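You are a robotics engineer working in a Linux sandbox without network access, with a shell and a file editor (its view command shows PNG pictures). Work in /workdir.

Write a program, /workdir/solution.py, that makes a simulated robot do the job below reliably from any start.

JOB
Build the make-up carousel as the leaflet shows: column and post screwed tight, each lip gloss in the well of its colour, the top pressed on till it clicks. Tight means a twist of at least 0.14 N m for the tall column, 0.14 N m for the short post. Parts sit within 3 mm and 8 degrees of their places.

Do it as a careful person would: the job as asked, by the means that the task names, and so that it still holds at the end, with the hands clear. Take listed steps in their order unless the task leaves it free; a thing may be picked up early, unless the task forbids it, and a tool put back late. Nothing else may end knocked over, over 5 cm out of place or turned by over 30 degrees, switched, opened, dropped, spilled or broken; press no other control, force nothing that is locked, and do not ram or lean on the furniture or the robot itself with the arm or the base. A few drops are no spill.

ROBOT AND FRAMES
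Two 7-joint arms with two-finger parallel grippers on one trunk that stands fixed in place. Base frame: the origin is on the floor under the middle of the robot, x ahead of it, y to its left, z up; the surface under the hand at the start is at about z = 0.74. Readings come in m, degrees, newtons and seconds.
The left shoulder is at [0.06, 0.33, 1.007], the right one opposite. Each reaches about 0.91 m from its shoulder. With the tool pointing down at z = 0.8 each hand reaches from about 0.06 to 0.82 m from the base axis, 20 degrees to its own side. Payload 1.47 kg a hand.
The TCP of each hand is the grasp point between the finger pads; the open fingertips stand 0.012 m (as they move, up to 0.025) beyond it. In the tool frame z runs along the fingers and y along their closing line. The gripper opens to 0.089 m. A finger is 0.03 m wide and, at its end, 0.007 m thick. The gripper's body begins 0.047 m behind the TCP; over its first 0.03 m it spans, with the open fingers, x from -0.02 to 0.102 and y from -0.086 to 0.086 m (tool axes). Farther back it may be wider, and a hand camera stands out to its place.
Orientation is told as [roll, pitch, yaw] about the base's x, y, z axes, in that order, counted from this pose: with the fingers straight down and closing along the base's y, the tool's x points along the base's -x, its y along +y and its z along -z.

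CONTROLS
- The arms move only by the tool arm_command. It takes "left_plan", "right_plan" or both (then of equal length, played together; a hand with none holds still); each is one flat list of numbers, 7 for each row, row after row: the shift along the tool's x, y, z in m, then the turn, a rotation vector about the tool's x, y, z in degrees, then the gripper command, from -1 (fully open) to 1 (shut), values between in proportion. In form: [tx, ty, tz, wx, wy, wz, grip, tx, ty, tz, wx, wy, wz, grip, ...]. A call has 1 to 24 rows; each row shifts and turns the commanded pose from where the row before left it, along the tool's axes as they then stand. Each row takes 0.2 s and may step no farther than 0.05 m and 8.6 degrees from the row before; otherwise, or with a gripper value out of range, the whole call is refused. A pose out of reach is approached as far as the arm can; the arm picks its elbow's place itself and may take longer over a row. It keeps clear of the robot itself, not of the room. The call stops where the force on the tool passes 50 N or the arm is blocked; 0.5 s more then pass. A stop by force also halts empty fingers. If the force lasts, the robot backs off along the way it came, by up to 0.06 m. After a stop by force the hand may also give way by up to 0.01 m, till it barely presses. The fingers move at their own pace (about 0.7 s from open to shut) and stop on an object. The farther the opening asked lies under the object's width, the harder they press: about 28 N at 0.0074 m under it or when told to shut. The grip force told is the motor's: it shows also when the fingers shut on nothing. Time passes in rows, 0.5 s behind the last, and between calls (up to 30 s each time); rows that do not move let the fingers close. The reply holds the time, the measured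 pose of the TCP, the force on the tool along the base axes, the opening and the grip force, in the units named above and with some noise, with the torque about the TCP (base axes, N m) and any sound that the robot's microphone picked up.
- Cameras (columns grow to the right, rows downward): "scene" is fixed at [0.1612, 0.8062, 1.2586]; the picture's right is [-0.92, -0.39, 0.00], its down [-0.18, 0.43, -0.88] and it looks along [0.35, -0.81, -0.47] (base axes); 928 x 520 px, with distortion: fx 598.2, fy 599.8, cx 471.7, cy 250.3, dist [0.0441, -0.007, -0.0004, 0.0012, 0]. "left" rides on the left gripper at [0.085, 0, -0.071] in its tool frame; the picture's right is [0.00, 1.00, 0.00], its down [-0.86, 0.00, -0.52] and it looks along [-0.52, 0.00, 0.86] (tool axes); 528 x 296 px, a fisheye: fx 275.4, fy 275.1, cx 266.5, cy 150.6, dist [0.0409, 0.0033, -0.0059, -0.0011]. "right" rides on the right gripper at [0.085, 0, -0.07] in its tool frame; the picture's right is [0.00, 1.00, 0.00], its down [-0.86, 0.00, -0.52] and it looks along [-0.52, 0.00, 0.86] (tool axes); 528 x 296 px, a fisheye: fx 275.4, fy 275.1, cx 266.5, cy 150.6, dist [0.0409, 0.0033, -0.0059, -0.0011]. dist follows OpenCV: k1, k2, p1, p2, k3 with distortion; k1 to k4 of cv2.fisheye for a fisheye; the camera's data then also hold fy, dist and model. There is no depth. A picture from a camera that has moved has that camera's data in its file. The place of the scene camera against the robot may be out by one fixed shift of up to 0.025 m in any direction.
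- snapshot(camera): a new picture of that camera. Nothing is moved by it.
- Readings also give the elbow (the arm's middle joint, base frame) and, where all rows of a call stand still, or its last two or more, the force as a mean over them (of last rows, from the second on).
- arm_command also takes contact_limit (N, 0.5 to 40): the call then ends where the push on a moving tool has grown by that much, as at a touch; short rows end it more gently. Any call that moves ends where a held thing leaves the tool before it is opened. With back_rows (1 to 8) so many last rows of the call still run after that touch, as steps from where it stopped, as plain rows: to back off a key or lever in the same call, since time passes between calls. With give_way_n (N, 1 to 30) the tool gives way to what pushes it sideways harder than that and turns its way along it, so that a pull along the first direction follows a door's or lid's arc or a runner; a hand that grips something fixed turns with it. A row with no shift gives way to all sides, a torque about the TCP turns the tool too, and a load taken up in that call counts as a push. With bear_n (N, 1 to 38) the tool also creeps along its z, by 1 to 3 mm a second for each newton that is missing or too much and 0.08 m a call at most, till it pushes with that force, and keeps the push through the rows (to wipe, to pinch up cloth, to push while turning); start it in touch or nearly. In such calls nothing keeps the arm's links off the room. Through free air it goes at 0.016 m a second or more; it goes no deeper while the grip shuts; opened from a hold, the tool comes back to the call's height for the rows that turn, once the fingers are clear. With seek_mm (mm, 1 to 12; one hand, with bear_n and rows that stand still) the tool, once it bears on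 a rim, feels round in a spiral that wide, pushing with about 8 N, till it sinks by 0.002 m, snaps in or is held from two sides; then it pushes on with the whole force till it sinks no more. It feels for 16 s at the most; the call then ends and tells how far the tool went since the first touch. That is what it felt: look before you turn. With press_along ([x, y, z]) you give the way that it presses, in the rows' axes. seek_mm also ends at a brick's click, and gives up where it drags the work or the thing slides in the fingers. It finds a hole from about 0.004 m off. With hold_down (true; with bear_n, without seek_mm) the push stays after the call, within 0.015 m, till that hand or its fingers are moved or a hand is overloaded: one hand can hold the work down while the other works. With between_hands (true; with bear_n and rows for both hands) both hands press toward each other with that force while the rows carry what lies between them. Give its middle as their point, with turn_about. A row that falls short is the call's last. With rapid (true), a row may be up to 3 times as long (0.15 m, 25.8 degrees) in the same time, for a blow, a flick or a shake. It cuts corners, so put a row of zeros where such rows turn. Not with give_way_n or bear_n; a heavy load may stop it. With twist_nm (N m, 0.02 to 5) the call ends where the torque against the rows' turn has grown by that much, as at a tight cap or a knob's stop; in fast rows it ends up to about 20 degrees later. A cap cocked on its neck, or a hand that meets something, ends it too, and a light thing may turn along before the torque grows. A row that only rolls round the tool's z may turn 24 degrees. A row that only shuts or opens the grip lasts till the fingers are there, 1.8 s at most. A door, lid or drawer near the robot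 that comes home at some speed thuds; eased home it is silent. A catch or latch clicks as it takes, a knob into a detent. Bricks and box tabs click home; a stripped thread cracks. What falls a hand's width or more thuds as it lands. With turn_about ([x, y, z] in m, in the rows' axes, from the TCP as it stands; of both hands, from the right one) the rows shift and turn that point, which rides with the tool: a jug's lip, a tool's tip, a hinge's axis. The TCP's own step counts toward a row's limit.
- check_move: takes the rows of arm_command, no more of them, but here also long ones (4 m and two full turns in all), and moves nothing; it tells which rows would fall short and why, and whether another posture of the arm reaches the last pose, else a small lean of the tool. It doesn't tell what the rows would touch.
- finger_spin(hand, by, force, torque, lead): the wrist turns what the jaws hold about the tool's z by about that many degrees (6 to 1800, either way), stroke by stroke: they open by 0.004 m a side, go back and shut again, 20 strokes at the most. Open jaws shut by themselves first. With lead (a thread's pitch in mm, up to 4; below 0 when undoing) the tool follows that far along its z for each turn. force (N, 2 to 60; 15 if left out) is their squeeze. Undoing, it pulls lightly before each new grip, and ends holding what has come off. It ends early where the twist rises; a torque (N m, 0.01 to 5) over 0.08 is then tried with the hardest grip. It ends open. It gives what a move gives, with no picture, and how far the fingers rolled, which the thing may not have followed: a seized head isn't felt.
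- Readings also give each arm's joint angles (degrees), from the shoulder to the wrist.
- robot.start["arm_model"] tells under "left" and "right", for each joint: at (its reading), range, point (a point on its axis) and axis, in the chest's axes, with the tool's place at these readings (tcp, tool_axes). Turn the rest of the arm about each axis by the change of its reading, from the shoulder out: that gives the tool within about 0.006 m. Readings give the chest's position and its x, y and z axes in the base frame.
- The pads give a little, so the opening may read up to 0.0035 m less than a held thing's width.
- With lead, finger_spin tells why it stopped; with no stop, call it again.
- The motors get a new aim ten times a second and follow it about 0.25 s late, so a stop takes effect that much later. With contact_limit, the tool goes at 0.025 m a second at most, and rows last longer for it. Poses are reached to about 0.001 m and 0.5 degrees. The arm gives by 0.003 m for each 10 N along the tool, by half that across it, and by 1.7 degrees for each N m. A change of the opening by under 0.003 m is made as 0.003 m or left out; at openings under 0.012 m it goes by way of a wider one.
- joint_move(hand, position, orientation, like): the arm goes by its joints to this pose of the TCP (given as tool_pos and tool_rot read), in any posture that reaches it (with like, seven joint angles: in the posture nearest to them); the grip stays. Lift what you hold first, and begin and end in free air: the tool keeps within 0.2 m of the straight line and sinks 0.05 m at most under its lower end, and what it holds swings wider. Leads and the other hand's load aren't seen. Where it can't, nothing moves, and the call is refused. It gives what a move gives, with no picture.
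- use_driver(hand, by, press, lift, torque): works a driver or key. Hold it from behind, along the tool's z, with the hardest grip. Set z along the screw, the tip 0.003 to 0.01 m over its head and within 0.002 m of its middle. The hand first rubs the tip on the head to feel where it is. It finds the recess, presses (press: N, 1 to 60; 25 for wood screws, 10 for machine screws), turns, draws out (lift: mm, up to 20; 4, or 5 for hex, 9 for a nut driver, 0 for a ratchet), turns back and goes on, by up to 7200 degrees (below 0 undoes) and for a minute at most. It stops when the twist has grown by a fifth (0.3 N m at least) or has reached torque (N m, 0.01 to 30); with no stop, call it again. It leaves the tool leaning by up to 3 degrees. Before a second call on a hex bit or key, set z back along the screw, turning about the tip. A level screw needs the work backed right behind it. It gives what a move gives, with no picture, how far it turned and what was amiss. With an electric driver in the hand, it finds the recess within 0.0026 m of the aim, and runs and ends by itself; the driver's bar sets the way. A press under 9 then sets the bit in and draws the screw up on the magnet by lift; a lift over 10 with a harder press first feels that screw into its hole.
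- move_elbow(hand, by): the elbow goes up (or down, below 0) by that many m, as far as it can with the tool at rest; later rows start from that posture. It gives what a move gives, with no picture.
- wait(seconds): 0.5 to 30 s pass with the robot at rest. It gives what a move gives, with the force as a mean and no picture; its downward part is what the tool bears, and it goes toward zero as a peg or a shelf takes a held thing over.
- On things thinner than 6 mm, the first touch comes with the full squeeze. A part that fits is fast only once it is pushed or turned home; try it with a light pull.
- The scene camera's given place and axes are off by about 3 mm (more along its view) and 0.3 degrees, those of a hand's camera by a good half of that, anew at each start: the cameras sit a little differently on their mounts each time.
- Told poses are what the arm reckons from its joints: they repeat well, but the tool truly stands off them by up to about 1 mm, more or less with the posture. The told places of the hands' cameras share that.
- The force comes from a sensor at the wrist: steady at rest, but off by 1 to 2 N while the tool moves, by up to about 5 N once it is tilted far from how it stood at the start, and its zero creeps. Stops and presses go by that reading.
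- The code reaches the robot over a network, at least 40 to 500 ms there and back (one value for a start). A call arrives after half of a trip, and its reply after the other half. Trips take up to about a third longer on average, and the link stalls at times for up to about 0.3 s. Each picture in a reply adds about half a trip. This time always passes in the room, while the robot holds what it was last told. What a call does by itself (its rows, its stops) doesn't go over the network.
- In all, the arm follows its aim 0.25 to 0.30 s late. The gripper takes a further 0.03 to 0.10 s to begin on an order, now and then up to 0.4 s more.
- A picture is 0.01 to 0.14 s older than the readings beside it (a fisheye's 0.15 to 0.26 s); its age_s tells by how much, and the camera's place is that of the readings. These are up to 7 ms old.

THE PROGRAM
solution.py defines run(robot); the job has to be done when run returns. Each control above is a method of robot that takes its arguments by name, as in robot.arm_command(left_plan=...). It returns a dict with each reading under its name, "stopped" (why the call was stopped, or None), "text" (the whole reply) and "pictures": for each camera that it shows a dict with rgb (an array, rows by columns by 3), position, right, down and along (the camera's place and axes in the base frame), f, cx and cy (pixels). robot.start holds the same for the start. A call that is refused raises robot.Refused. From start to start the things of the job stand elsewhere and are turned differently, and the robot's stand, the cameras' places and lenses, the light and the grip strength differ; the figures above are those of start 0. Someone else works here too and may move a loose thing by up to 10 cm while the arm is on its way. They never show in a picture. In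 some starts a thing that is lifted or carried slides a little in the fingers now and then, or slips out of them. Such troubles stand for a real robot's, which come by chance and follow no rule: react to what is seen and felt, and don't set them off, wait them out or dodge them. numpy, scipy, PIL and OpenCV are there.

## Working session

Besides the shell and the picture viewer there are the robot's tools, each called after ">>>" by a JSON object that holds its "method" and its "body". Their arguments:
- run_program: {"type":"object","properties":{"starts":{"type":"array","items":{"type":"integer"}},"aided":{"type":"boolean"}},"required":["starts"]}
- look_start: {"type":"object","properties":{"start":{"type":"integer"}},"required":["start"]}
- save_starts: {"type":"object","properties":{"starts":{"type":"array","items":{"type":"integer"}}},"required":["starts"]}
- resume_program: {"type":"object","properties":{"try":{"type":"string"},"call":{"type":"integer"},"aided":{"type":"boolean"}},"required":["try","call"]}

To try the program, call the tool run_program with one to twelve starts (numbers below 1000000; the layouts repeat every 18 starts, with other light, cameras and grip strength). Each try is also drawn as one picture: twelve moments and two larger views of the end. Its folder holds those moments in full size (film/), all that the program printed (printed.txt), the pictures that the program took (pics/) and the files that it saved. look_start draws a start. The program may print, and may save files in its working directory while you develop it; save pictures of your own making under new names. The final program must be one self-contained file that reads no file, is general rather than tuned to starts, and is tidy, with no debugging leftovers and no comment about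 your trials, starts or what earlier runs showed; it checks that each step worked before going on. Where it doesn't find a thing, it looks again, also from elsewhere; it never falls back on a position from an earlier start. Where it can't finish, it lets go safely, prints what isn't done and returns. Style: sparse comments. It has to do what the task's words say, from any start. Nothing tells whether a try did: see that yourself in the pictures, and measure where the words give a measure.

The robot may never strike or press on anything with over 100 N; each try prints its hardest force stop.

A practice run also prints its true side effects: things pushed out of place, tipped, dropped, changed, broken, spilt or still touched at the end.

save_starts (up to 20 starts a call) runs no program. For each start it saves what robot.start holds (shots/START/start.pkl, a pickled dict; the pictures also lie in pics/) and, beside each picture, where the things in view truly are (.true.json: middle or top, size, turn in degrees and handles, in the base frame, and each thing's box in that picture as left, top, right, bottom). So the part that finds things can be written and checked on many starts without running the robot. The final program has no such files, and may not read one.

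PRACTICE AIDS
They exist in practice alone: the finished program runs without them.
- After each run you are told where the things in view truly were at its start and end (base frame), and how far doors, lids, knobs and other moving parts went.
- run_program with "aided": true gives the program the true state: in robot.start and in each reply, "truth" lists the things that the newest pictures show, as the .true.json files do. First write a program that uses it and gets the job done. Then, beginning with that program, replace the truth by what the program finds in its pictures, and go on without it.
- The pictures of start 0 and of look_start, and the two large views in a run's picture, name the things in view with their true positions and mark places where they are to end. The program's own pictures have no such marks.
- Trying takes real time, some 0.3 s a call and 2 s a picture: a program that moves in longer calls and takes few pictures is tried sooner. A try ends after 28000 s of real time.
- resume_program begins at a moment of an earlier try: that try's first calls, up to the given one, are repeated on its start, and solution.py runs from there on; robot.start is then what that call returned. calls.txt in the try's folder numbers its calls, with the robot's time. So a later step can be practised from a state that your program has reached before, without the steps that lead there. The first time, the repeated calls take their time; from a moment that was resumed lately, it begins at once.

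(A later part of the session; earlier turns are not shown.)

```bash
cd /workdir && cat src/1_see.py src/2_find.py
```

```text
"""Builds the make-up carousel with two arms, guided by the hand cameras and by touch."""
import contextlib
import copy
import functools
import itertools
import re

import cv2
import numpy as np
from scipy import ndimage
from scipy.spatial.transform import Rotation

MM = 0.001
TABLE = 0.74
UP = np.array([0.0, 0.0, 1.0])
DOWN = np.diag([-1.0, 1.0, -1.0])


# ---------------------------------------------------------------- geometry

def pose(x=0.0, y=0.0, z=0.0, roll=0.0, pitch=0.0, yaw=0.0):
    T = np.eye(4)
    T[:3, :3] = Rotation.from_euler("xyz", [roll, pitch, yaw], degrees=True).as_matrix()
    T[:3, 3] = x, y, z
    return T


def moved(T, x=0.0, y=0.0, z=0.0):
    return pose(x, y, z) @ T


def turned(T, yaw):
    out = pose(yaw=yaw) @ T
    out[:3, 3] = T[:3, 3]
    return out


def twist(v):
    T = pose(*v[:3])
    T[:3, :3] = Rotation.from_rotvec(v[3:]).as_matrix()
    return T


def apply(T, points):
    return np.asarray(points) @ T[:3, :3].T + T[:3, 3]


def inv(T):
    return np.linalg.inv(T)


def norm(v):
    return np.linalg.norm(v, axis=-1)


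def wrap(angle, period=360.0):
    return (angle + period / 2) % period - period / 2


def bearing(v):
    return np.degrees(np.arctan2(v[1], v[0]))


def between(a, b):
    return np.degrees(np.arccos(np.clip(a @ b / (norm(a) * norm(b)), -1, 1)))


def ring_of(r, n=40):
    a = np.arange(n) * 2 * np.pi / n
    return r * np.stack([np.cos(a), np.sin(a)], 1)


def box_of(hx, hy):
    return np.array([[hx, hy], [-hx, hy], [-hx, -hy], [hx, -hy]], float)


def placed(outline, radius, yaw):
    return (outline + [radius, 0]) @ pose(yaw=yaw)[:2, :2].T


# ---------------------------------------------------------------- the parts

# Each channel is a mix of red, green and blue that is high on a face of that colour.
CHANNELS = {"light": (.33, .34, .33), "brass": (.6, .4, -1), "pink": (.8, -1, .2), "teal": (-1, .6, .4),
            "red": (1, -.5, -.5), "orange": (1, 0, -1), "brown": (1.4, -.4, -1), "purple": (.3, -1, .7)}
# Ranges of hue, saturation and value.
COLOURS = {"purple": (-115, -70, .28, 1, .1, 2), "pink": (-48, -10, .2, 1, .08, 2), "red": (-9, 9, .42, 1, .12, 2),
           "brown": (9, 27, .25, .62, .1, .45), "orange": (19, 31, .6, 1, .26, 2), "brass": (31, 56, .42, 1, .12, 2),
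           "teal": (-200, -160, .3, 1, .1, 2)}
GLOSSES = ("red", "orange", "brown", "purple")


class Shape:
    """Prisms and the edges that a camera can see of them, in mm over the middle of the base."""

    def __init__(self, period=None):
        self.period = period
        self.solids, self.hulls, self.edges = [], [], np.zeros((0, 14))

    def edge(self, a, b, left, right, colour, solid=-1):
        a, b = np.array(a) * MM, np.array(b) * MM
        n = max(1, round(norm(b - a) / 0.002))
        points = a + np.outer((np.arange(n) + 0.5) / n, b - a)
        rest = np.r_[(b - a) / norm(b - a), left, right, list(CHANNELS).index(colour), solid]
        self.edges = np.r_[self.edges, np.c_[points, np.tile(rest, (n, 1))]]

    def rim(self, outline, z, hole=False):
        """The border of a light face that looks up."""
        outline = outline[::-1] if hole else outline
        for a, b in zip(outline, np.roll(outline, -1, 0)):
            self.edge([*a, z], [*b, z], UP, 0 * UP, "light")
        return self

    def solid(self, outline, z0, z1, colour=None):
        corners = np.array([[*p, z] for z in (z0, z1) for p in outline]) * MM
        self.solids.append(corners)
        if colour:
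            ahead = np.roll(outline, -1, 0)
            sides = np.c_[(ahead - outline)[:, ::-1] * [1, -1], np.zeros(len(outline))]
            for a, b, side, before in zip(outline, ahead, sides, np.roll(sides, 1, 0)):
                self.edge([*a, z1], [*b, z1], UP, side, colour, len(self.hulls))
                self.edge([*a, z0], [*b, z0], side, -UP, colour, len(self.hulls))
                self.edge([*a, z0], [*a, z1], before, side, colour, len(self.hulls))
            self.hulls.append((corners, colour))
        return self

    def rods(self, colour, *steps):
        for r, z0, z1 in steps:
            self.solid(ring_of(r, 24 if r < 15 else 48), z0, z1, colour)
        return self

    @property
    def corners(self):
        return np.vstack(self.solids)

    def points(self):
        """Points all over the surface."""
        rims = [np.linspace(a, b, 6) for corners in self.solids for a, b in zip(*np.split(corners, 2))]
        return np.vstack([np.vstack(rims) * [k, k, 1] for k in (1, 0.7, 0.4)])

    @property
    def height(self):
        return self.corners[:, 2].max()

    @property
    def radius(self):
        return norm(self.corners[:, :2]).max()


SEAT_R, SLOT_R, WELL_R = 62.0, 64.0, 44.0
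HUB_H = 28.3


def deck(outer, rim_height):
    shape, outside, inside = Shape(90), ring_of(outer, 24), ring_of(outer - 3, 24)
    for k in range(24):
        shape.solid(np.array([outside[k - 1], outside[k], inside[k], inside[k - 1]]), 0, rim_height)
    shape.solid(ring_of(outer), 0, 3.6).solid(ring_of(13.3), 0, HUB_H)
    shape.rim(ring_of(outer, 120), rim_height).rim(ring_of(outer - 3, 120), rim_height, hole=True)
    return shape.rim(ring_of(13.3), HUB_H).rim(ring_of(8, 30), HUB_H, hole=True)


def large_deck():
    shape = deck(95, 18)
    for yaw in range(0, 360, 90):
        shape.solid(placed(ring_of(23.5, 16), SEAT_R, yaw + 45), 0, 12).solid(placed(box_of(28, 5), SLOT_R, yaw), 0, 14)
        shape.rim(placed(ring_of(23.5), SEAT_R, yaw + 45), 12)
        shape.rim(placed(ring_of(20.45), SEAT_R, yaw + 45), 12, hole=True)
        for side in (-3.6, 3.6):
            wall = placed(box_of(25, 1.53) + [0, side], SLOT_R, yaw)
            for a, b in (wall[:2], wall[2:]):
                shape.edge([*a, 14], [*b, 14], UP, 0 * UP, "light")
    return shape


def small_deck(colours=()):
    shape = deck(66.2, 11.7)
    for k, colour in enumerate(colours):
        shape.solid(placed(box_of(12.4, 12.4), WELL_R, 90 * k), 4.5, 17.1, colour)
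    return shape


SHAPES = {
    "foot": Shape().solid(ring_of(72), 0, 12).rim(ring_of(72, 100), 12)
                   .rods("brass", (12, 12, 16), (7.5, 16, 53.5), (3.7, 53.5, 65.7)),
    "ring": Shape().solid(ring_of(17), 0, 9).rim(ring_of(14.35), 9, hole=True).rim(ring_of(11.05), 9),
    "large deck": large_deck(),
    "small deck": small_deck(),
    "column": Shape().rods("brass", (12.2, 0, 65.5), (7.3, 65.5, 103), (3.7, 103, 115.2)),
    "post": Shape().rods("brass", (12.3, 0, 26.3), (8.6, 26.3, 55.8), (4.1, 55.8, 64.8)),
    "divider": Shape(180).solid(box_of(27.5, 1.5), 0, 44, "teal"),
    "pot": Shape().rods("pink", (20, 0, 46)).rim(ring_of(17), 46, hole=True),
    "top": Shape().solid(ring_of(12), 0, 12.5).rods("pink", (31, 12.5, 20)).rods("brass", (6.9, 14.7, 38))
                  .solid(ring_of(4), 38, 43).rim(ring_of(28, 60), 20, hole=True),
    **{colour: Shape(90).solid(box_of(8.7, 8.7), 0, 39, colour).solid(box_of(8.8, 8.8), 39, 62, "brass")
       for colour in GLOSSES},
}


# ---------------------------------------------------------------- the hand

def fingertip(opening):
    """How far the fingertips stand beyond the TCP."""
    return np.sqrt(0.055 ** 2 - (opening / 2 - 0.009) ** 2) - 0.0303


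def hand_boxes(opening):
    """Lower and upper corners of boxes round the hand in the tool frame; the first six are the fingers."""
    w, tip = opening / 2, fingertip(opening)
    boxes = []
    for half, y0, y1, z0, z1 in ((.015, w, w + .007, tip - .04, tip), (.009, w + .007, w + .013, tip - .04, tip - .011),
                                 (.015, w + .003, w + .036, -.085, tip - .04)):
        boxes += [((-half, y0, z0), (half, y1, z1)), ((-half, -y1, z0), (half, -y0, z1))]
    boxes += [((-.028, -.04, -.09), (.028, .04, -.05)), ((-.04, -.052, -.3), (.04, .052, -.09)),
              ((-.06, -.02, -.127), (-.03, .02, -.087)), ((.072, -.016, -.11), (.111, .016, -.068)),
              ((.03, -.012, -.14), (.08, .012, -.087)), ((-.11, -.11, -.3), (.11, .11, -.2))]
    return np.array(boxes)


def box_points(box, spacing):
    axes = [np.linspace(a, b, int(np.ceil((b - a) / spacing)) + 1) for a, b in box.T]
    points = np.stack(np.meshgrid(*axes), -1).reshape(-1, 3)
    return points[((points == box[0]) | (points == box[1])).any(1)]


@functools.cache
def hand_points(opening, spacing):
    return np.vstack([box_points(box, spacing) for box in hand_boxes(opening)])


# ---------------------------------------------------------------- pictures

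class Eye:
    """What is known of one hand camera: its colour balance and the error of its mount."""

    def __init__(self, picture, tool):
        self.tool = inv(camera_pose(picture)) @ tool
        self.table_colour = None
        self.mount = np.eye(4)


def camera_pose(picture):
    T = pose(*picture["position"])
    T[:3, :3] = Rotation.from_matrix(np.array([picture[key] for key in ("right", "down", "along")]).T).as_matrix()
    return T


class View:
    def __init__(self, picture, eye, opening):
        self.eye, self.rgb = eye, np.asarray(picture["rgb"], np.float32)
        self.h, self.w = self.rgb.shape[:2]
        self.f, self.centre = np.array([picture["f"], picture["fy"]]), np.array([picture["cx"], picture["cy"]])
        self.dist = np.r_[np.array(picture["dist"])[::-1], 1]
        self.told = camera_pose(picture)
        self.tool = self.told @ eye.tool
        self.cache = {}
        fingers = [self.cover(apply(self.tool, box_points(box, 1))) for box in hand_boxes(opening)[:6]]
        self.clear = 1 - cv2.dilate(np.max(fingers, 0), np.ones((7, 7) if opening > 0.06 else (2, 2), np.uint8))
        self.clear[:2] = self.clear[-2:] = self.clear[:, :2] = self.clear[:, -2:] = 0

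    @property
    def camera(self):
        return self.told @ self.eye.mount

    def without(self, parts, above=TABLE, colour=None):
        """This view with whatever of the parts stands higher than a level, or has a colour, blanked out."""
        view, blank = copy.copy(self), np.zeros_like(self.clear)
        for part in parts:
            for corners in [c for c, own in part.shape.hulls if own == colour] if colour else part.shape.solids:
                corners = apply(part.T, corners)
                if corners[:, 2].max() > above:
                    blank |= self.cover(np.maximum(corners, [-np.inf, -np.inf, above]))
        view.clear = self.clear * (1 - cv2.dilate(blank, np.ones((5, 5), np.uint8)))
        return view

    def project(self, points):
        camera = self.camera
        q = (points - camera[:3, 3]) @ camera[:3, :3]
        r = np.hypot(q[..., 0], q[..., 1]) + 1e-12
        angle = np.minimum(np.arctan2(r, q[..., 2]), 1.4)
        return q[..., :2] * (angle * np.polyval(self.dist, angle ** 2) / r)[..., None] * self.f + self.centre

    def cover(self, points):
        hull = cv2.convexHull(np.round(self.project(points) * 8).astype(np.int32))
        return cv2.fillConvexPoly(np.zeros((self.h, self.w), np.uint8), hull, 1, shift=3)

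    @staticmethod
    def sample(image, uv, border=cv2.BORDER_CONSTANT):
        uv = uv.astype(np.float32)
        if uv.ndim == 2:
            return View.sample(image, uv[None], border)[0] if len(uv) else np.zeros(0)
        return cv2.remap(image, uv[..., 0], uv[..., 1], cv2.INTER_LINEAR, borderMode=border)

    def table_pixels(self):
        x, y = np.meshgrid(np.arange(.45, .8, .01), np.arange(-.55, .5, .01))
        uv = self.project(np.stack([x, y, 0 * x + TABLE], -1))
        return self.sample(cv2.blur(self.rgb, (3, 3)), uv)[self.sample(self.clear, uv) > 0]

    def balanced(self, blur):
        return cv2.GaussianBlur(self.rgb, (0, 0), blur) * (0.425 / self.eye.table_colour).astype(np.float32)

    def shade(self):
        return np.log(self.balanced(0.8)[..., 1] + 0.05)

    def channels(self, blur):
        """All channels, one under the other."""
        if blur not in self.cache:
            mixed = self.balanced(blur) @ np.array(list(CHANNELS.values()), np.float32).T
            self.cache[blur] = np.ascontiguousarray(np.vstack(mixed.transpose(2, 0, 1)))
        return self.cache[blur]

    def mask(self, colour):
        if colour not in self.cache:
            image = self.balanced(0.8)
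            if colour == "table":
                mask = (np.ptp(image, axis=2) < 0.02 + 0.09 * image[..., 1]) & (abs(image[..., 1] - 0.38) < 0.2)
            else:
                h, s, v = cv2.split(cv2.cvtColor(image * np.float32([0.94, 1, 1.08]), cv2.COLOR_RGB2HSV))
                h = (h + 200) % 360 - 200
                h0, h1, s0, s1, v0, v1 = COLOURS[colour]
                mask = (h > h0) & (h <= h1) & (s >= s0) & (s <= s1) & (v > v0) & (v < v1)
            self.cache[colour] = mask.astype(np.float32)
        return self.cache[colour]

    def outline(self, shape, T):
        """The shape's visible edges: points, pixels, outward normals, channel offsets and pixels per metre."""
        E = shape.edges
        sight = apply(inv(T), self.camera[:3, 3]) - E[:, :3]
        side = ((E[:, 6:9] * sight).sum(1) > 0).astype(int) - ((E[:, 9:12] * sight).sum(1) > 0)
        E, side = E[side != 0], side[side != 0]
        points = apply(T, E[:, :3])
        uv = self.project(points)
        J = np.stack([self.project(points + 1e-4 * axis) - uv for axis in np.eye(3)], 2) / 1e-4
        along = np.einsum("nij,nj->ni", J, E[:, 3:6] @ T[:3, :3].T * side[:, None])
        normal = along[:, ::-1] * [-1, 1] / (norm(along)[:, None] + 1e-9)
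        keep = self.sample(self.clear, uv) > 0
        for k, (corners, colour) in enumerate(shape.hulls if len(shape.hulls) > 1 else ()):
            hides = [i for i, (other, c) in enumerate(shape.hulls)
                     if i != k and (c == colour or other[-1, 2] < corners[-1, 2])]
            keep &= ~(np.isin(E[:, 13], hides) & (self.sample(self.cover(apply(T, corners)), uv + 2 * normal) > 0))
        return points[keep], uv[keep], normal[keep], np.outer(E[keep, 12], [0, self.h]), J[keep]

    def edges_near(self, uv, normal, channel, reach):
        """How far along each normal the nearest edge lies, and how clear it is."""
        s = np.arange(-reach - 0.75, reach + 0.8, 0.25)
        line = (uv + channel)[:, None] + s[:, None] * normal[:, None]
        along = normal[:, None, ::-1] * [1, -1]
        profile = sum(self.sample(self.channels(0.6), line + k * along) for k in (-1, 0, 1)) / 3
        fall, s = profile[:, :-6] - profile[:, 6:], s[3:-3]
        peak = np.zeros_like(fall, bool)
        peak[:, 1:-1] = (fall[:, 1:-1] >= fall[:, :-2]) & (fall[:, 1:-1] >= fall[:, 2:])
        merit = np.where(peak, np.sqrt(np.maximum(fall, 0)) * np.exp(-0.4 * (s / reach) ** 2), 0)
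        i, rows = np.clip(merit.argmax(1), 1, len(s) - 2), np.arange(len(uv))
        a, b, c = fall[rows, i - 1], fall[rows, i], fall[rows, i + 1]
        offset = s[i] + 0.25 * np.clip((a - c) / (2 * (a - 2 * b + c) - 1e-9), -1, 1)
        return offset, np.clip((b - 0.015) / 0.03, 0, 1) * (merit[rows, i] > 0)


def sweep(shape, T, views, span, step, yaws=(0,)):
< truncated lines 361-467 >
...D.shape[1] - 1)


def disc(radius):
    n = int(np.ceil(radius / CELL))
    return (np.hypot(*np.mgrid[-n:n + 1, -n:n + 1]) * CELL <= radius + 1e-9).astype(np.uint8)


def footprint(points):
    hull = cv2.convexHull(np.round((points[:, 1::-1] - ORIGIN[::-1]) / CELL * 8).astype(np.int32))
    return cv2.fillConvexPoly(np.zeros(GRID.shape[:2], np.uint8), hull, 1, shift=3)


def distances(mask):
    """How far each cell is from the mask."""
    return ndimage.distance_transform_edt(mask == 0) * CELL


def cheapest(cost):
    return GRID[np.unravel_index(cost.argmin(), cost.shape)]


def sharpness(view, points):
    sight = view.camera[:3, 3] - points
    return np.maximum(sight[..., 2], 0) / norm(sight) ** 3


def plan_views(views, images, height):
    """Pictures laid out on a level plane, each with the weight of its cells."""
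    for view, image in zip(views, images):
        if ("plan", height) not in view.cache:
            points = np.dstack([GRID, np.full(GRID.shape[:2], TABLE + height)])
            view.cache["plan", height] = np.float32(view.project(points)), np.float32(sharpness(view, points))
        uv, weight = view.cache["plan", height]
        yield view.sample(image, uv), view.sample(view.clear, uv) * weight


def blend(views, images, height):
    layers = list(plan_views(views, images, height))
    return sum(image * weight for image, weight in layers) / (sum(weight for _, weight in layers) + 0.5)


def vote(views, colour, height):
    return blend(views, [view.mask(colour) for view in views], height)


def peaks(score, apart, least, most):
    found, score = [], score.copy()
    while len(found) < most and score.max() > least:
        found.append(cheapest(-score))
        score[norm(GRID - found[-1]) < apart] = -np.inf
    return found


def band(image, r0, r1):
    kernel = disc(r1).astype(np.float32)
    if r0:
        kernel -= np.pad(disc(r0), (len(kernel) - len(disc(r0))) // 2)
    return cv2.filter2D(np.float32(image), -1, kernel / kernel.sum())


def circles(views, r, height):
    """How well the edges in the pictures follow a circle round each cell."""
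    total, count = 0, 0.5
    for image, weight in plan_views(views, [view.shade() for view in views], height):
        slope, weight = np.tensordot([1, 1j], np.gradient(image), 1), cv2.erode(weight, disc(CELL))
        total, count = total + weight * slope ** 2 / (abs(slope) ** 2 + 0.001), count + weight
    n = int(r / CELL) + 4
    way = np.tensordot([1, 1j], np.mgrid[-n:n + 1, -n:n + 1], 1) * CELL
    rim = np.exp(-((abs(way) - r) / CELL) ** 2)
    kernel = np.exp(2j * np.angle(way)) * rim / rim.sum()
    return sum(cv2.filter2D(np.float32(f(total / count)), -1, np.float32(f(kernel))) for f in (np.real, np.imag))


def best_views(views, point, count=3):
    point = np.array(point)
    around = point + np.c_[ring_of(0.025, 8), np.zeros(8)]
    merit = [sharpness(view, point) * view.sample(view.clear, view.project(around)).mean() ** 2 for view in views]
    return [views[i] for i in np.argsort(merit)[::-1][:count] if merit[i] > 0.25 * max(merit)]


def candidates(kind, views, level=0.0):
    """Places where the colours or edges suggest a part of this kind, so high over the table."""
    if kind == "ring":
        grey = [view.shade() for view in views]
        lines = [np.minimum(abs(image - cv2.GaussianBlur(image, (0, 0), 2.5)), 0.08) / 0.08 for image in grey]
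        lines, bare = blend(views, lines, level + 0.008), vote(views, "table", level + 0.008)
        plain = (band(bare, 0.02, 0.03) > 0.6) & (band(bare, 0, 0.017) > 0.2) | (level > 0)
        return peaks(plain * (np.minimum(band(lines, 0, 0.011), band(lines, 0.011, 0.017)) - band(lines, 0.022, 0.03)),
                     0.02, 0.05, 14)
    if kind == "foot" or kind in DECKS:
        return peaks(circles(views, SHAPES[kind].radius - MM, level + SHAPES[kind].solids[0][-1, 2]), 0.04, 0.25, 4)
    colour, r = SHAPES[kind].hulls[0][1], min(SHAPES[kind].radius, 0.02)
    return peaks(band(vote(views, colour, level + 0.015), 0, r), 0.03, 0.15, 14 if colour in ("pink", "brass") else 6)


def postures(kind, fallen):
    """Resting poses about the part's middle, with the turns to try."""
    shape = SHAPES[kind]
    turns = range(0, shape.period, 10) if kind in GLOSSES + ("divider",) else (0,)
    if kind in ("column", "divider"):
        yield pose(z=PEG_H if kind == "column" else RACK_H), turns
    if fallen or kind not in ("column", "post"):
        yield pose(), turns
    if kind == "post" or (fallen and kind in ("column", "pot", "divider") + GLOSSES):
        rest = pose(0, shape.height / 2, shape.corners[:, 1].max(), roll=90)
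        yield rest, range(0, 360, 10)


def well_colours(T, views):
    """The small deck's pose with the red well on its x axis, and the wells' colours counted round from there."""
    angles = np.arange(0, 360, 3)
    walls = [np.c_[placed(np.vstack([box_of(11, 11), ring_of(11, 4)]), WELL_R, a), np.full(8, 16)] * MM for a in angles]
    walls = apply(T, np.array(walls))
    votes = {colour: sum(view.sample(view.mask(colour), view.project(walls)).mean(1) for view in views)
             for colour in GLOSSES}
    _, first, order = max((sum(votes[colour][(i + 30 * k) % 120] for k, colour in enumerate(order)), i, order)
                          for order in itertools.permutations(GLOSSES) if order[0] == "red" for i in range(120))
    return turned(T, angles[first]), order


def mouth(T, views):
    """Above zero where the upper end of a pot's pose looks open, below where it looks shut."""
    total = 0
    for view in views:
        if between(T[:3, 2], view.camera[:3, 3] - apply(T, UP * 0.046)) < 70:
            rim, inside = (view.project(apply(T, np.c_[ring_of(r, 24), np.full(24, 46)] * MM)) for r in (18.5, 12))
            contrast = abs(view.sample(view.shade(), rim) - view.sample(view.shade(), inside))
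            total += (np.minimum(contrast, 0.35) - 0.15) @ (view.sample(view.clear, rim) * view.sample(view.clear, inside))
    return total


def examine(kind, T, yaws, views, span=0.015, wells=None):
    """Fits one kind of part near a pose and scores the match."""
    part = Part(kind, T)
    centre, sigma = pose(*part.middle[:2], TABLE), (5, 5, 0, 0, 0, 10 if part.shape.period or not part.upright else 0)
    trials = [centre @ pose(yaw=yaw) @ inv(centre) @ T for yaw in yaws]
    if kind == "divider" and part.upright and len(yaws) == 1:
        trials = [T @ pose(roll=lean) for lean in range(-6, 7, 2)]
        sigma = (5, 5, 0, 1.5, 0, 2)
    trials = [sweep(part.shape, trial, views, span, 0.003 if len(yaws) > 1 else 0.0015) for trial in trials]
    if len(trials) > 1:
        trials = [fit(part.shape, trial, views, sigma, frame=trial if part.upright else None, reaches=(3, 2))
                  for trial in trials]
        trials = [max(trials, key=lambda trial: trial[1] * painted(part.shape, trial[0], views))[0]]
    T = trials[0]
    if kind == "small deck":
        T, part.wells = (T, wells) if wells else well_colours(T, views)
        part.shape = small_deck(part.wells)
    if kind in DECKS:
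        T = sweep(part.shape, T, views, 0.0015, 0.0015, np.arange(-45, 45, 1.5))
    part.T, part.score = fit(part.shape, T, views, sigma, frame=T if part.upright else None)
    if part.shape.hulls:
        part.score = np.sqrt(part.score * painted(part.shape, part.T, views))
    return part


def detect(kind, views, known, fallen=False):
    """Parts of this kind that aren't among the known ones, the likeliest first."""
    taken = np.zeros(GRID.shape[:2], np.uint8)
    for part in known:
        taken |= footprint(part.corners)
    found = []
    for x, y in candidates(kind, views):
        near = best_views(views, (x, y, TABLE + 0.02))
        if near and not taken[cells((x, y))]:
            found += [examine(kind, pose(x, y, TABLE) @ rest, yaws, near) for rest, yaws in postures(kind, fallen)]
    distinct = []
    for part in sorted(found, key=lambda part: -part.score):
        if not taken[cells(part.middle)] and all(norm((part.middle - other.middle)[:2]) > 0.03 for other in distinct):
            distinct.append(part)
    return distinct


def tumbled(shape, views, table):
    """Rough poses, at any height and tilt, in which a shape best covers its colours in the views."""
    random, count, middle = np.random.default_rng(0), 400, UP * shape.height / 2
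    edges = random.choice(shape.edges[shape.edges[:, 13] >= 0], 60, replace=False)
    marks, colours = 0.93 * (edges[:, :3] - middle), np.array(list(CHANNELS))[edges[:, 12].astype(int)]
    glows = [{colour: (cv2.GaussianBlur(view.mask(colour), (0, 0), 1.2) - 0.5) * view.clear for colour in colours}
             for view in views]

    def merit(turn, place):
        points = marks @ turn.as_matrix().transpose(0, 2, 1) + place[:, None]
        total = np.zeros(count)
        for view, glow in zip(views, glows):
            uv = view.project(points)
            spread = uv - uv.mean(1, keepdims=True)
            area = np.sqrt(abs(np.linalg.det(spread.transpose(0, 2, 1) @ spread)))
            total += area * sum(view.sample(glow[colour], uv[:, colours == colour]).sum(1) for colour in glow)
        return np.where(points[..., 2].min(1) > TABLE - 0.002, total, -np.inf)

    levels = TABLE + np.arange(0.004, 0.17, 0.006)
    votes = np.array([sum(view.sample(glow[shape.hulls[0][1]], view.project(np.dstack([GRID[::2, ::2], np.full((160, 320), z)])))
                          for view, glow in zip(views, glows)) for z in levels])
    votes = np.kron(ndimage.uniform_filter(votes, 3), np.ones((1, 2, 2))) * table.top * (table.fixed < 0.03)
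    for xy in peaks(votes.max(0), 0.04, 0.25, 3):
        turn = Rotation.random(count, random)
        place = np.r_[xy, levels[votes[(slice(None), *cells(xy))].argmax()]] + random.normal(0, 0.012, (count, 3))
        score = merit(turn, place)
        for size in 0.96 ** np.arange(70):
            new_turn = Rotation.from_rotvec(random.normal(0, 0.4 * size, (count, 3))) * turn
            new_place = place + random.normal(0, 0.007 * size, (count, 3))
            score = np.r_[score, merit(new_turn, new_place)]
            keep = np.arange(count) + count * (score[count:] > score[:count])
            keep = keep[np.argsort(-score[keep])]
            keep[-count // 20:] = keep[:count // 20]
            turn, place, score = Rotation.concatenate([turn, new_turn])[keep], np.r_[place, new_place][keep], score[keep]
        for k in range(0, count // 2, count // 16):
            yield twist(np.r_[place[k], turn[k].as_rotvec()]) @ pose(*-middle)


def perched(kind, views):
    """Rough poses of a pale, flat part that rests on something."""
    for level in (0.006, 0.014, 0.025, 0.045):
        for x, y in candidates(kind, views, level)[:8 if kind == "ring" else 2]:
            T = examine(kind, pose(x, y, TABLE + level), (0,), best_views(views, (x, y, TABLE + level)) or views).T
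            yield from (T @ pose(roll=roll, pitch=pitch) for roll, pitch in [(0, 0), *ring_of(12, 6)])


def detect_askew(kind, views, known, table):
    """The best match for a part that has come to rest on or against something, if there is one."""
    shape, wells, found = SHAPES[kind], None, []
    if kind in ("ring", "foot") + DECKS:
        views = [view.without([part for part in known if part.kind == kind]) for view in views]
        rough = perched(kind, views)
    else:
        views = [view.without(known, colour=shape.hulls[0][1]) for view in views]
        rough = tumbled(shape, views, table)
    for T in rough:
        part = Part(kind, T)
        near = best_views(views, part.middle)
        if len(near) > 1:
            if kind == "small deck":
                T, part.wells = well_colours(T, near)
                part.shape = small_deck(part.wells)
            part.T, share = fit(part.shape, T, near, (6, 6, 8, 10, 10, 10), pose(*part.middle), (8, 5, 3, 2, 1.5, 1.5))
            part.score = (np.sqrt(share * painted(part.shape, part.T, near)) if part.shape.hulls else share) - 0.05
            if part.corners[:, 2].min() > TABLE - 0.003:
                found.append(part)
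    return sorted(found, key=lambda part: -part.score)[:1]


def rack_guess(views):
    """Rough poses of the four dividers, which stand side by side."""
    teal = np.min([vote(views, "teal", height) for height in (0.03, 0.04)], 0)
    labels, count = ndimage.label(cv2.morphologyEx(np.uint8(teal > 0.4), cv2.MORPH_CLOSE, disc(0.02)))
    if not count:
        return []
    points = GRID[labels == np.bincount(labels.ravel())[1:].argmax() + 1]
    rack = Shape()
    for k in range(4):
        rack.solid(box_of(27.5, 1.5) + [0, 36 * k - 54], 0, 44, "teal")
    axis = np.linalg.svd(points - points.mean(0), full_matrices=False)[2][0]
    T = pose(*points.mean(0), TABLE + RACK_H, yaw=bearing(axis) + 90)
    near = best_views(views, T[:3, 3], 4)
    T = fit(rack, sweep(rack, T, near, 0.03, 0.003, range(-20, 21, 2)), near, (3, 3, 0, 0, 0, 3))[0]
    return [Part("divider", T @ pose(y=(36 * k - 54) * MM), painted(rack, T, near)) for k in range(4)]


class Table:
    """The table's extent and the height of whatever stands on it besides the parts."""

    def __init__(self, views, parts):
        layers = list(plan_views(views, [view.mask("table") for view in views], 0.0))
        best = np.max([weight for _, weight in layers], 0)
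        bare = np.max([mask * (weight > 0.3 * best) for mask, weight in layers], 0) > 0.6
        mostly = vote(views, "table", 0.0) > 0.6
        labels, _ = ndimage.label(cv2.morphologyEx(np.uint8(mostly), cv2.MORPH_OPEN, disc(0.015)))
        self.top = footprint(np.vstack([GRID[labels == np.bincount(labels.ravel())[1:].argmax() + 1],
                                        *(part.corners[:, :2] for part in parts)]))
        fixed = np.uint8(~bare) * self.top
        for part in parts:
            if part.kind not in ("divider", "column"):
                fixed *= 1 - cv2.dilate(footprint(part.corners), disc(0.012))
        fixed = cv2.morphologyEx(cv2.morphologyEx(fixed, cv2.MORPH_OPEN, disc(0.005)), cv2.MORPH_CLOSE, disc(0.01))
        labels, count = ndimage.label(fixed)
        low, tall = np.zeros_like(fixed), np.zeros_like(fixed)
        for blob in (footprint(GRID[labels == k + 1]) for k in range(count) if (labels == k + 1).sum() > 240):
            holder = any(blob[cells(part.middle)] for part in parts if part.kind in ("divider", "column"))
            (low if holder else tall)[blob > 0] = 1
        tall[int(GRID.shape[0] * 0.9):] = 1
        self.fixed = np.float32(np.maximum(0.022 * low, tall * np.clip(1.7 * distances(1 - tall) - 0.02, 0.022, 0.25)))

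    def heights(self, parts):
        heights = self.fixed.copy()
        for part in parts:
            for corners in part.shape.solids:
                corners = apply(part.T, corners)
                heights = np.maximum(heights, footprint(corners) * np.float32(corners[:, 2].max() - TABLE))
        return heights
```

```bash
cd /workdir && sed -n 355,424p src/1_see.py; sed -n 1,48p src/2_find.py; cat src/3_arm.py
```

```text
        a, b, c = fall[rows, i - 1], fall[rows, i], fall[rows, i + 1]
        offset = s[i] + 0.25 * np.clip((a - c) / (2 * (a - 2 * b + c) - 1e-9), -1, 1)
        return offset, np.clip((b - 0.015) / 0.03, 0, 1) * (merit[rows, i] > 0)


def sweep(shape, T, views, span, step, yaws=(0,)):
    """The best match among all level shifts and the given turns of a pose."""
    ticks = np.arange(-round(span / step), round(span / step) + 1) * step
    shifts = np.array(list(itertools.product(ticks, ticks)))
    best = (-np.inf, T)
    for yaw in yaws:
        trial, score, count = turned(T, yaw), np.zeros(len(shifts)), 10
        for view in views:
            _, uv, normal, channel, J = view.outline(shape, trial)
            if len(uv):
                gap = float(np.clip(np.round(0.7 * step * np.median(norm(J[:, 0]))), 1, 3))
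                image = view.channels(0.7 * gap)
                at = uv + channel + np.einsum("nij,kj->kni", J[:, :, :2], shifts)
                fall = view.sample(image, at - gap * normal) - view.sample(image, at + gap * normal)
                score += np.tanh(fall / 0.08).sum(1)
                count += len(uv)
        if score.max() / count > best[0]:
            best = (score.max() / count, moved(trial, *shifts[score.argmax()]))
    return best[1]


def fit(shape, T, views, sigma, frame=None, reaches=(3, 2, 1.5, 1.5), eye=None):
    """Refines a pose on the edges and tells the share of them that match.

    sigma: how far it may be out, in mm and degrees along and about the axes of frame.
    eye: a camera whose mount is refined as well."""
    frame = pose(*T[:3, 3]) if frame is None else frame
    sigma = np.r_[sigma, [2, 2, 2, .2, .2, .2] if eye else np.zeros(6)] * np.tile([MM] * 3 + [np.pi / 180] * 3, 2)
    prior, total, start, share = 1 / (sigma + 1e-7) ** 2, np.zeros(12), T, 0.0
    mount = eye.mount if eye else None
    for reach in reaches:
        rows, offsets, weights = [], [], []
        for view in views:
            points, uv, normal, channel, J = view.outline(shape, T)
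            if len(uv):
                offset, weight = view.edges_near(uv, normal, channel, reach)
                g = np.einsum("ni,nij->nj", normal, J)
                blocks = [np.c_[g @ F[:3, :3], np.cross(points - F[:3, 3], g) @ F[:3, :3]] for F in (frame, view.camera)]
                rows.append(np.c_[blocks[0], -blocks[1]])
                offsets.append(offset)
                weights.append(weight)
        if sum(map(len, rows)) < 12:
            return T, 0.0
        A, offset, weight = np.vstack(rows), np.concatenate(offsets), np.concatenate(weights)
        step = np.zeros(12)
        for k in range(8):
            robust = 2 * weight / (1 + ((offset - A @ step) / (reach * (1 if k < 2 else 0.3))) ** 2)
            step = np.linalg.solve(A.T @ (A * robust[:, None]) + np.diag(prior), A.T @ (robust * offset) - prior * total)
        total += step
        T = frame @ twist(total[:6]) @ inv(frame) @ start
        if eye:
            eye.mount = mount @ twist(total[6:])
        share = np.mean(weight * (abs(offset - A @ step) < 0.8))
    return T, share


def painted(shape, T, views):
    """The share of the shape's picture that has the colour it should."""
    good = count = 0
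    for view in views:
        covers = [(view.cover(apply(T, corners)), colour) for corners, colour in shape.hulls]
        whole = cv2.erode(np.max([cover for cover, _ in covers], 0), np.ones((3, 3), np.uint8)) * view.clear
        good += (whole * np.max([cover * view.mask(colour) for cover, colour in covers], 0)).sum()
        count += whole.sum()
    return good / max(count, 1)


# ---------------------------------------------------------------- finding things on the table

CELL = 0.0025
ORIGIN = np.array([0.22, -0.80])
GRID = ORIGIN + CELL * np.stack(np.meshgrid(np.arange(320), np.arange(640), indexing="ij"), -1)
BARE = np.zeros(GRID.shape[:2], np.float32)
DECKS = ("large deck", "small deck")
PEG_H, RACK_H = 0.008, 0.006
# The least score at which a part counts as seen.
SURE = {"large deck": 0.22, "small deck": 0.25, "foot": 0.3, "ring": 0.35, "column": 0.33, "post": 0.42, "top": 0.45,
        "pot": 0.35, "divider": 0.42, **dict.fromkeys(GLOSSES, 0.3)}


class Part:
    def __init__(self, kind, T, score=1.0):
        self.kind, self.T, self.score, self.shape = kind, T, score, SHAPES[kind]
        self.on = self.wells = None

    @property
    def middle(self):
        return apply(self.T, [0, 0, self.shape.height / 2])

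    @property
    def sure(self):
        return self.score > SURE[self.kind]

    @property
    def upright(self):
        return self.T[2, 2] > 0.8

    @property
    def corners(self):
        return apply(self.T, self.shape.corners)

    def __str__(self):
        return f"{self.kind} lip gloss" if self.kind in GLOSSES else self.kind


def cells(xy):
    index = np.round((np.asarray(xy)[..., :2] - ORIGIN) / CELL).astype(int)
    return np.clip(index[..., 0], 0, GRID.shape[0] - 1), np.clip(index[..., 1], 0, GRID.shape[1] - 1)


def disc(radius):
    n = int(np.ceil(radius / CELL))
    return (np.hypot(*np.mgrid[-n:n + 1, -n:n + 1]) * CELL <= radius + 1e-9).astype(np.uint8)


# ---------------------------------------------------------------- the arms

class Trouble(Exception):
    """Something went wrong that a new attempt may mend."""


def tool_at(x, y, z, yaw, lean=0.0):
    """A tool pose; lean tips the wrist toward the camera's side."""
    return pose(x, y, z, pitch=-lean, yaw=yaw) @ pose(pitch=180)


def tilt_of(T):
    """The level rotation vector that takes straight down to the tool's axis."""
    axis = np.cross(-UP, T[:3, 2])
    return axis / (norm(axis) + 1e-12) * np.radians(between(-UP, T[:3, 2]))


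def difference(a, b):
    """The shift and the rotation vector from pose a to pose b, in the base frame."""
    return np.r_[b[:3, 3] - a[:3, 3], Rotation.from_matrix(b[:3, :3] @ a[:3, :3].T).as_rotvec()]


def nearest(poses, T):
    return int(np.argmin([norm(difference(other, T) * [1, 1, 1, .05, .05, .05]) for other in poses]))


def changed(T, change):
    out = twist(change) @ pose(*-T[:3, 3]) @ T
    return moved(out, *T[:3, 3])


def jaws(opening):
    return float(np.clip((0.0448 - opening) / 0.0455, -1, 1))


class Arm:
    def __init__(self, robot, name):
        self.robot, self.name, self.side = robot, name, 1 if name == "left" else -1
        self.shoulder = np.array([0.06, 0.33 * self.side, 1.007])
        self.grip, self.width = -1.0, 0.0
        self.held = self.hold = None
        self.note(robot.start)
        self.aim, self.eye = self.tool, Eye(robot.start["pictures"][name], self.tool)

    def note(self, reply):
        read = lambda key: np.array(reply[f"{self.name}_{key}"])
        self.tool = pose(*read("tool_pos"), *read("tool_rot")) @ pose(pitch=180)
        self.opening, self.force, self.joints = float(read("opening")), read("wrist_force"), read("joint angles")
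        self.reply = reply
        self.stopped = reply.get("stopped") or ("out of reach" if "out of reach" in reply["text"] else None)

    @property
    def gripping(self):
        return self.opening > self.width - 0.002

    def outline(self):
        """Points all over the hand and its load."""
        if self.held:
            return np.vstack([hand_points(round(self.opening, 3), 0.015), apply(self.hold, self.held.shape.points)])
        return np.vstack([hand_points(round(self.opening, 3), 0.015), hand_points(0.089, 0.015)])

    def wrist(self, T):
        """For a pose: the arm's stretch, the last joint's turn from its stop, and roughly the wrist's bend."""
        back = apply(inv(T), self.shoulder) + [0, 0, 0.2467]
        line = np.array([-back[2], norm(back[:2]) - 0.076])
        forearm = np.arccos(np.clip((line @ line + 0.35 ** 2 - 0.297 ** 2) / (0.7 * norm(line)), -1, 1))
        return norm(line), self.side * bearing(back) % 360, bearing(line) - np.degrees(forearm)

    def spin(self, T):
        """The tool's turn about the vertical, unwrapped to lie within the last joint's range."""
        yaw = bearing(-Rotation.from_rotvec(-tilt_of(T)).apply(T[:3, 0]))
        rough = bearing(T[:3, 3] - self.shoulder) + self.side * self.wrist(T)[1]
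        return rough + wrap(yaw - rough)

    def rows(self, poses):
        rows = []
        for a, b in zip([self.aim] + poses, poses):
            step = inv(a) @ b
            rows += [*step[:3, 3], *Rotation.from_matrix(step[:3, :3]).as_rotvec(degrees=True), self.grip]
        return {f"{self.name}_plan": [float(value) for value in rows]}

    def play(self, poses, rest=0, **options):
        """Goes through the poses, one a row, and tells whether it got to the last."""
        poses = list(poses) or [self.aim]
        poses += poses[-1:] * rest
        for chunk in np.array_split(np.arange(len(poses)), -(-len(poses) // 24)):
            chunk = [poses[i] for i in chunk]
            self.note(self.robot.arm_command(**self.rows(chunk), **options))
            if self.stopped and "on the row's line" in self.stopped:
                way = [changed(a, difference(a, b) * k / 20) for a, b in zip([self.aim] + chunk, chunk) for k in range(21)]
                self.aim = way[nearest(way, self.tool)]
            else:
                self.aim = self.tool if self.stopped or "bear_n" in options else chunk[-1]
            if self.held and (not self.gripping or "left the tool" in self.reply["text"]):
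                trace("slip", None, None, None, f"{self.opening} {self.width} {self.stopped} {vec(self.tool)}")
                self.width = np.inf
                raise Trouble(f"the {self.held} slipped out of the fingers")
            if self.stopped:
                return False
        return True

    def line(self, goal, step=0.02, **options):
        change = difference(self.aim, goal)
        count = int(max(norm(change[:3]) / step, np.degrees(norm(change[3:])) / 6)) + 1
        return self.play([changed(self.aim, change * (k + 1) / count) for k in range(count)], **options)

    def swing(self, goal):
        """Goes by the joints into the posture with the elbow up and the shoulder leaning forward."""
        angles = Rotation.from_matrix(goal[:3, :3] @ DOWN).as_euler("xyz", degrees=True)
        like = [-bearing(goal[:3, 3] - self.shoulder) - 15 * self.side, 20, 15 * self.side, 100, 0, 70,
                self.wrist(goal)[1] - 180]
        try:
            self.note(self.robot.joint_move(hand=self.name, position=goal[:3, 3].tolist(), orientation=angles.tolist(),
                                            like=[float(angle) for angle in like]))
            self.aim = self.tool if self.stopped else goal
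        except self.robot.Refused:
            pass

    def settle(self, goal, within=0.0004):
        """Brings the held part's base to its place for this pose, making up for the joints' sticking."""
        self.line(goal, 0.005)
        for _ in range(5):
            miss = (goal @ self.hold - self.tool @ self.hold)[:3, 3]
            if norm(miss[:2]) < within and abs(miss[2]) < 0.0015:
                break
            aim = moved(self.aim, *0.7 * miss)
            self.play([moved(aim, z=0.003), aim])

    def lower(self, z, step, limit):
        """Goes straight down till the TCP is at z, and tells whether it got there without a touch."""
        return self.line(moved(self.aim, z=z - self.tool[2, 3]), step, contact_limit=limit)

    def set_opening(self, opening):
        self.grip = jaws(opening) if opening else 1.0
        self.play([])

    def look(self):
        picture = self.robot.snapshot(camera=self.name)["pictures"][self.name]
        view = View(picture, self.eye, self.opening)
        self.tool = view.tool
        return view
```

```bash
cd /workdir && cat src/4_bench.py
```

```text
# ---------------------------------------------------------------- looking and moving about

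COUNTS = {"large deck": 1, "foot": 1, "small deck": 1, "column": 1, "top": 1, "pot": 4,
          **dict.fromkeys(GLOSSES, 1), "post": 1, "ring": 2, "divider": 4}
LOOKOUTS = {"left": ((.40, .08, 0), (.60, .04, -10), (.62, .34, 12), (.40, .36, 25)),
            "right": ((.40, -.42, -35), (.62, -.42, -22), (.62, -.16, 0), (.40, -.14, 0))}
STRETCH = 0.632


def rise(poses, points, heights):
    """How far each pose would have to go up for the points to clear the heights."""
    poses = np.array(poses)
    points = points @ poses[:, :3, :3].transpose(0, 2, 1) + poses[:, None, :3, 3]
    return (heights[cells(points)] + TABLE - points[..., 2]).max(1)


class Bench:
    def __init__(self, robot):
        self.robot, self.arms = robot, [Arm(robot, "left"), Arm(robot, "right")]
        self.parts, self.doubted, self.maps = [], [], {}
        self.table = self.active = self.site = None

    def every(self, *kinds):
        return [part for part in self.parts if part.kind in kinds]

    def one(self, kind):
        return self.every(kind)[0]

    def heights(self, margin, *without):
        if self.table is None:
            return BARE
        parts = [part for part in self.parts if part not in without + tuple(arm.held for arm in self.arms)]
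        state = b"".join(part.T.tobytes() for part in parts)
        if self.maps.get(margin, [None])[0] != state:
            self.maps[margin] = state, cv2.dilate(self.table.heights(parts), disc(margin))
        return self.maps[margin][1]

    def update(self, part, T):
        """Gives a part a new pose and takes along what stands on it."""
        for other in self.parts:
            if other.on is part:
                self.update(other, T @ inv(part.T) @ other.T)
        part.T = T

    def route(self, arm, goal):
        """A way to the goal that keeps the hand and its load just clear of all things."""
        start, s = arm.aim, np.linspace(0, 1, 121)[:, None]
        ends = [np.r_[T[:3, 3], arm.spin(T), tilt_of(T)] for T in (start, goal)]
        way = ends[0] * (1 - s) + ends[1] * s
        make = lambda row: changed(tool_at(*row[:4]), np.r_[0, 0, 0, row[4:]])
        heights = np.maximum(self.heights(0.015) + 0.02 * bool(arm.held), 0.055 * (norm((goal - start)[:2, 3]) > 0.08))
        floor = way[:, 2] + rise([make(row) for row in way], arm.outline(), heights) + 0.015
        effort = lambda d: np.maximum(norm(d[..., :3] * [1, 1, 1.5]) / 0.032, (abs(d[..., 3]) + np.degrees(norm(d[..., 4:]))) / 8)
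        way[:, 2] = np.maximum(way[:, 2], (floor - 0.025 * effort(ends[1] - ends[0]) * abs(s - s.T)).max(1))
        way = np.vstack([ends[0], way, ends[1]])
        spent = np.r_[0, np.cumsum(effort(np.diff(way, axis=0)) + 1e-9)]
        calls = int(spent[-1] / 19) + 1
        count = int(spent[-1] / calls) + 3
        pace = np.cumsum(np.tile(np.minimum(1, np.minimum(np.arange(count), np.arange(count)[::-1]) / 2 + 0.5), calls))
        way = np.array([np.interp(pace / pace[-1] * spent[-1], spent, column) for column in way.T]).T
        return [[make(row) for row in leg] for leg in np.split(way, calls)]

    def travel(self, arm, goal):
        for other in self.arms:
            if other is not arm and norm((other.aim - self.parking(other))[:3, 3]) > 0.01:
                self.drive(other, self.parking(other))
        self.active = arm
        if not arm.held and abs(arm.joints[2]) > 65 and norm((goal - arm.aim)[:3, 3]) > 0.08:
            self.unwind(arm)
        self.drive(arm, goal)

    def unwind(self, arm):
        """Gets the arm out of a posture in which its shoulder would run into a stop."""
        high = tool_at(0.5, 0.4 * arm.side, 1.1, 135 * arm.side)
        if not all(arm.play(leg) for leg in self.route(arm, high)):
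            arm.line(moved(arm.aim, z=max(0, high[2, 3] - arm.aim[2, 3])))
        arm.swing(high)
        trace("unwind", None, None, None, f"{arm.name} {arm.joints}")

    @staticmethod
    def parking(arm):
        return tool_at(0.42, 0.66 * arm.side, 1.05, 110 * arm.side)

    def drive(self, arm, goal):
        for _ in range(3):
            legs = self.route(arm, goal)
            if all(arm.play(leg, rest=2 * (leg is legs[-1])) for leg in legs):
                if norm(difference(arm.tool, goal) * [1, 1, .5, .08, .08, .08]) < 0.0018:
                    return
                arm.aim = arm.tool
                if norm(difference(arm.tool, goal)) < 0.02 and arm.line(goal, rest=2):
                    return
            else:
                trace("blocked", None, None, None, f"{arm.stopped} {vec(arm.tool)} {vec(goal)}")
                way = sum(legs, [])
                back = way[nearest(way, arm.tool)::-1][:10]
                if arm.line(back[0]):
                    arm.play(back)
                self.unwind(arm)
        raise Trouble(f"the {arm.name} arm didn't get there")

    def hover(self, arm, T):
        """Goes to a pose, or as near over it as there is room."""
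        self.travel(arm, moved(T, z=max(0, rise([T], arm.outline(), self.heights(0.015))[0] + 0.02)))

    def look_from(self, arm, T):
        arm.grip = -1.0
        self.hover(arm, T)
        return arm.look()

    def overview(self, shift=0.0):
        views = []
        for arm in self.arms:
            for x, y, yaw in LOOKOUTS[arm.name]:
                views.append(self.look_from(arm, tool_at(x - shift, y + shift * arm.side, 0.98, yaw + 800 * shift * arm.side)))
            if arm.eye.table_colour is None:
                arm.eye.table_colour = np.median(np.vstack([view.table_pixels() for view in views[-4:]]), 0)
        return views

    def nearest_arm(self, point):
        return min(self.arms, key=lambda arm: norm(point[:2] - arm.shoulder[:2]))

    def look_around(self, point):
        arm = self.nearest_arm(point)
        out = (point - arm.shoulder)[:2]
        x, y = arm.shoulder[:2] + out * np.clip(norm(out), 0.35, 0.62) / norm(out)
        for turn in (60, 180, 300):
            yield self.look_from(arm, tool_at(x, y, TABLE + 0.17, bearing(out) + arm.side * turn))

    def spot(self, part, views):
        """The best match for a part in these views, wherever and however it rests."""
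        others = [other for other in self.parts if other is not part and other not in self.doubted]
        if part.on:
            found = [examine(part.kind, moved(part.T, *xy - part.T[:2, 3]), (0,), views)
                     for xy in candidates(part.kind, views, part.T[2, 3] - TABLE)]
        else:
            found = detect(part.kind, [view.without(others) for view in views], others, fallen=True)[:1]
            if not (found and found[0].score > 0.7):
                found += detect_askew(part.kind, views, others, self.table)
        trace("spot", None, None, None, f"{part} {[(round(float(p.score), 2), vec(p.T)) for p in found[:3]]}")
        return [seen for seen in found if seen.sure]

    def adopt(self, part, found):
        """Takes over the best of the matches; a mounted part moves with all that is under it."""
        seen, bottom = max(found, key=lambda seen: seen.score), part
        while bottom.on:
            bottom = bottom.on
        self.update(bottom, moved(bottom.T, *(seen.T - part.T)[:3, 3]))
        self.update(part, seen.T)
        part.shape, part.wells = seen.shape, seen.wells

    def review(self, point, views):
        """Brings the poses of the parts round a point up to date."""
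        for part in self.parts:
            loose = not part.on and not any(other.on is part for other in self.parts)
            if (loose or part.kind in DECKS) and part not in self.doubted and norm((part.middle - point)[:2]) < 0.13:
                seen = self.measure(part, *views)
                if seen or loose:
                    self.adopt(part, [seen] if seen else self.spot(part, views) or [part])

    def search(self, part):
        """Looks for a part round its last place, then all over the table."""
        views = list(self.look_around(part.middle))
        self.review(part.middle, views)
        found = self.spot(part, views)
        for shift in (0.0, 0.05):
            if not any(seen.score > SURE[part.kind] + 0.15 - 3 * shift for seen in found):
                afar = self.spot(part, self.overview(shift))
                if afar:
                    found += self.spot(part, list(self.look_around(max(afar, key=lambda seen: seen.score).middle)))
        if not found:
            raise Trouble(f"the {part} is nowhere to be seen")
        self.adopt(part, found)

    def doubt(self, part):
        self.doubted.append(part)
        return Trouble(f"the {part} isn't where it should be")

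    def survey(self):
        for arm in self.arms:
            arm.line(moved(arm.aim, z=max(0, 1.05 - arm.aim[2, 3])))
            arm.swing(self.parking(arm))
        views = []
        for shift in (0.0, 0.05):
            views += self.overview(shift)
            found, missing = [], []
            for kind, count in COUNTS.items():
                seen = rack_guess(views) if kind == "divider" else detect(kind, views, found)
                seen = [part for part in seen[:count] if part.sure]
                found += seen
                missing += [kind] * (count - len(seen))
            if not missing:
                break
        self.parts, self.table = found, Table(views, found)
        return missing

    def unhidden(self, view, part):
        """The view without whatever may hide the part."""
        return view.without([other for other in self.parts if other is not part and other is not part.on], part.middle[2])

    def measure(self, part, *views):
        """The part as the views show it, if it stands about where it should."""
        views = [self.unhidden(view, part) for view in views]
        yaws = range(-12, 13, 4) if part.kind in GLOSSES or not part.upright else (0,)
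        seen = max((examine(part.kind, part.T, yaws, views, span, part.wells) for span in (0.003, 0.012)),
                   key=lambda seen: seen.score)
        over = seen.T @ pose(z=part.shape.height, roll=180)
        if part.kind == "pot" and mouth(over, views) > mouth(seen.T, views) + 1:
            seen.T = over
        trace("sight", views[0], seen.shape, seen.T, f"{part} {seen.score:.2f} {dif(part.T, seen.T)}")
        return seen if seen.score > 0.8 * SURE[part.kind] else None

    def sight(self, part, *views):
        seen = self.measure(part, *views)
        if not seen:
            raise self.doubt(part)
        self.adopt(part, [seen])

    def calibrate(self, arm, deck):
        """Finds the camera's true place on the hand by turning it over a deck."""
        poses = [tool_at(*deck.T[:2, 3], TABLE + 0.085, bearing(deck.middle - arm.shoulder) + arm.side * turn)
                 for turn in (50, 170, 290)]
        views = [self.unhidden(self.look_from(arm, T), deck) for T in poses]
        seen = [examine(deck.kind, deck.T, (0,), [view], wells=deck.wells) for view in views]
        if any(not part.sure or norm(part.middle - seen[0].middle) > 0.012 for part in seen):
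            raise self.doubt(deck)
        middle = np.mean([part.middle for part in seen], 0)
        error = np.mean([(part.middle - middle) @ view.camera[:3, :3] for view, part in zip(views, seen)], 0)
        arm.eye.mount = arm.eye.mount @ pose(*-error)
        deck.T, share = fit(deck.shape, moved(seen[-1].T, *middle - seen[-1].middle), views, (3, 3, .3, .15, .15, 3),
                            reaches=(5, 3, 2, 1.5, 1.5), eye=arm.eye)
        trace("cal", views[0], deck.shape, deck.T, f"{arm.name} {share:.2f} {vec(arm.eye.mount)}")
```

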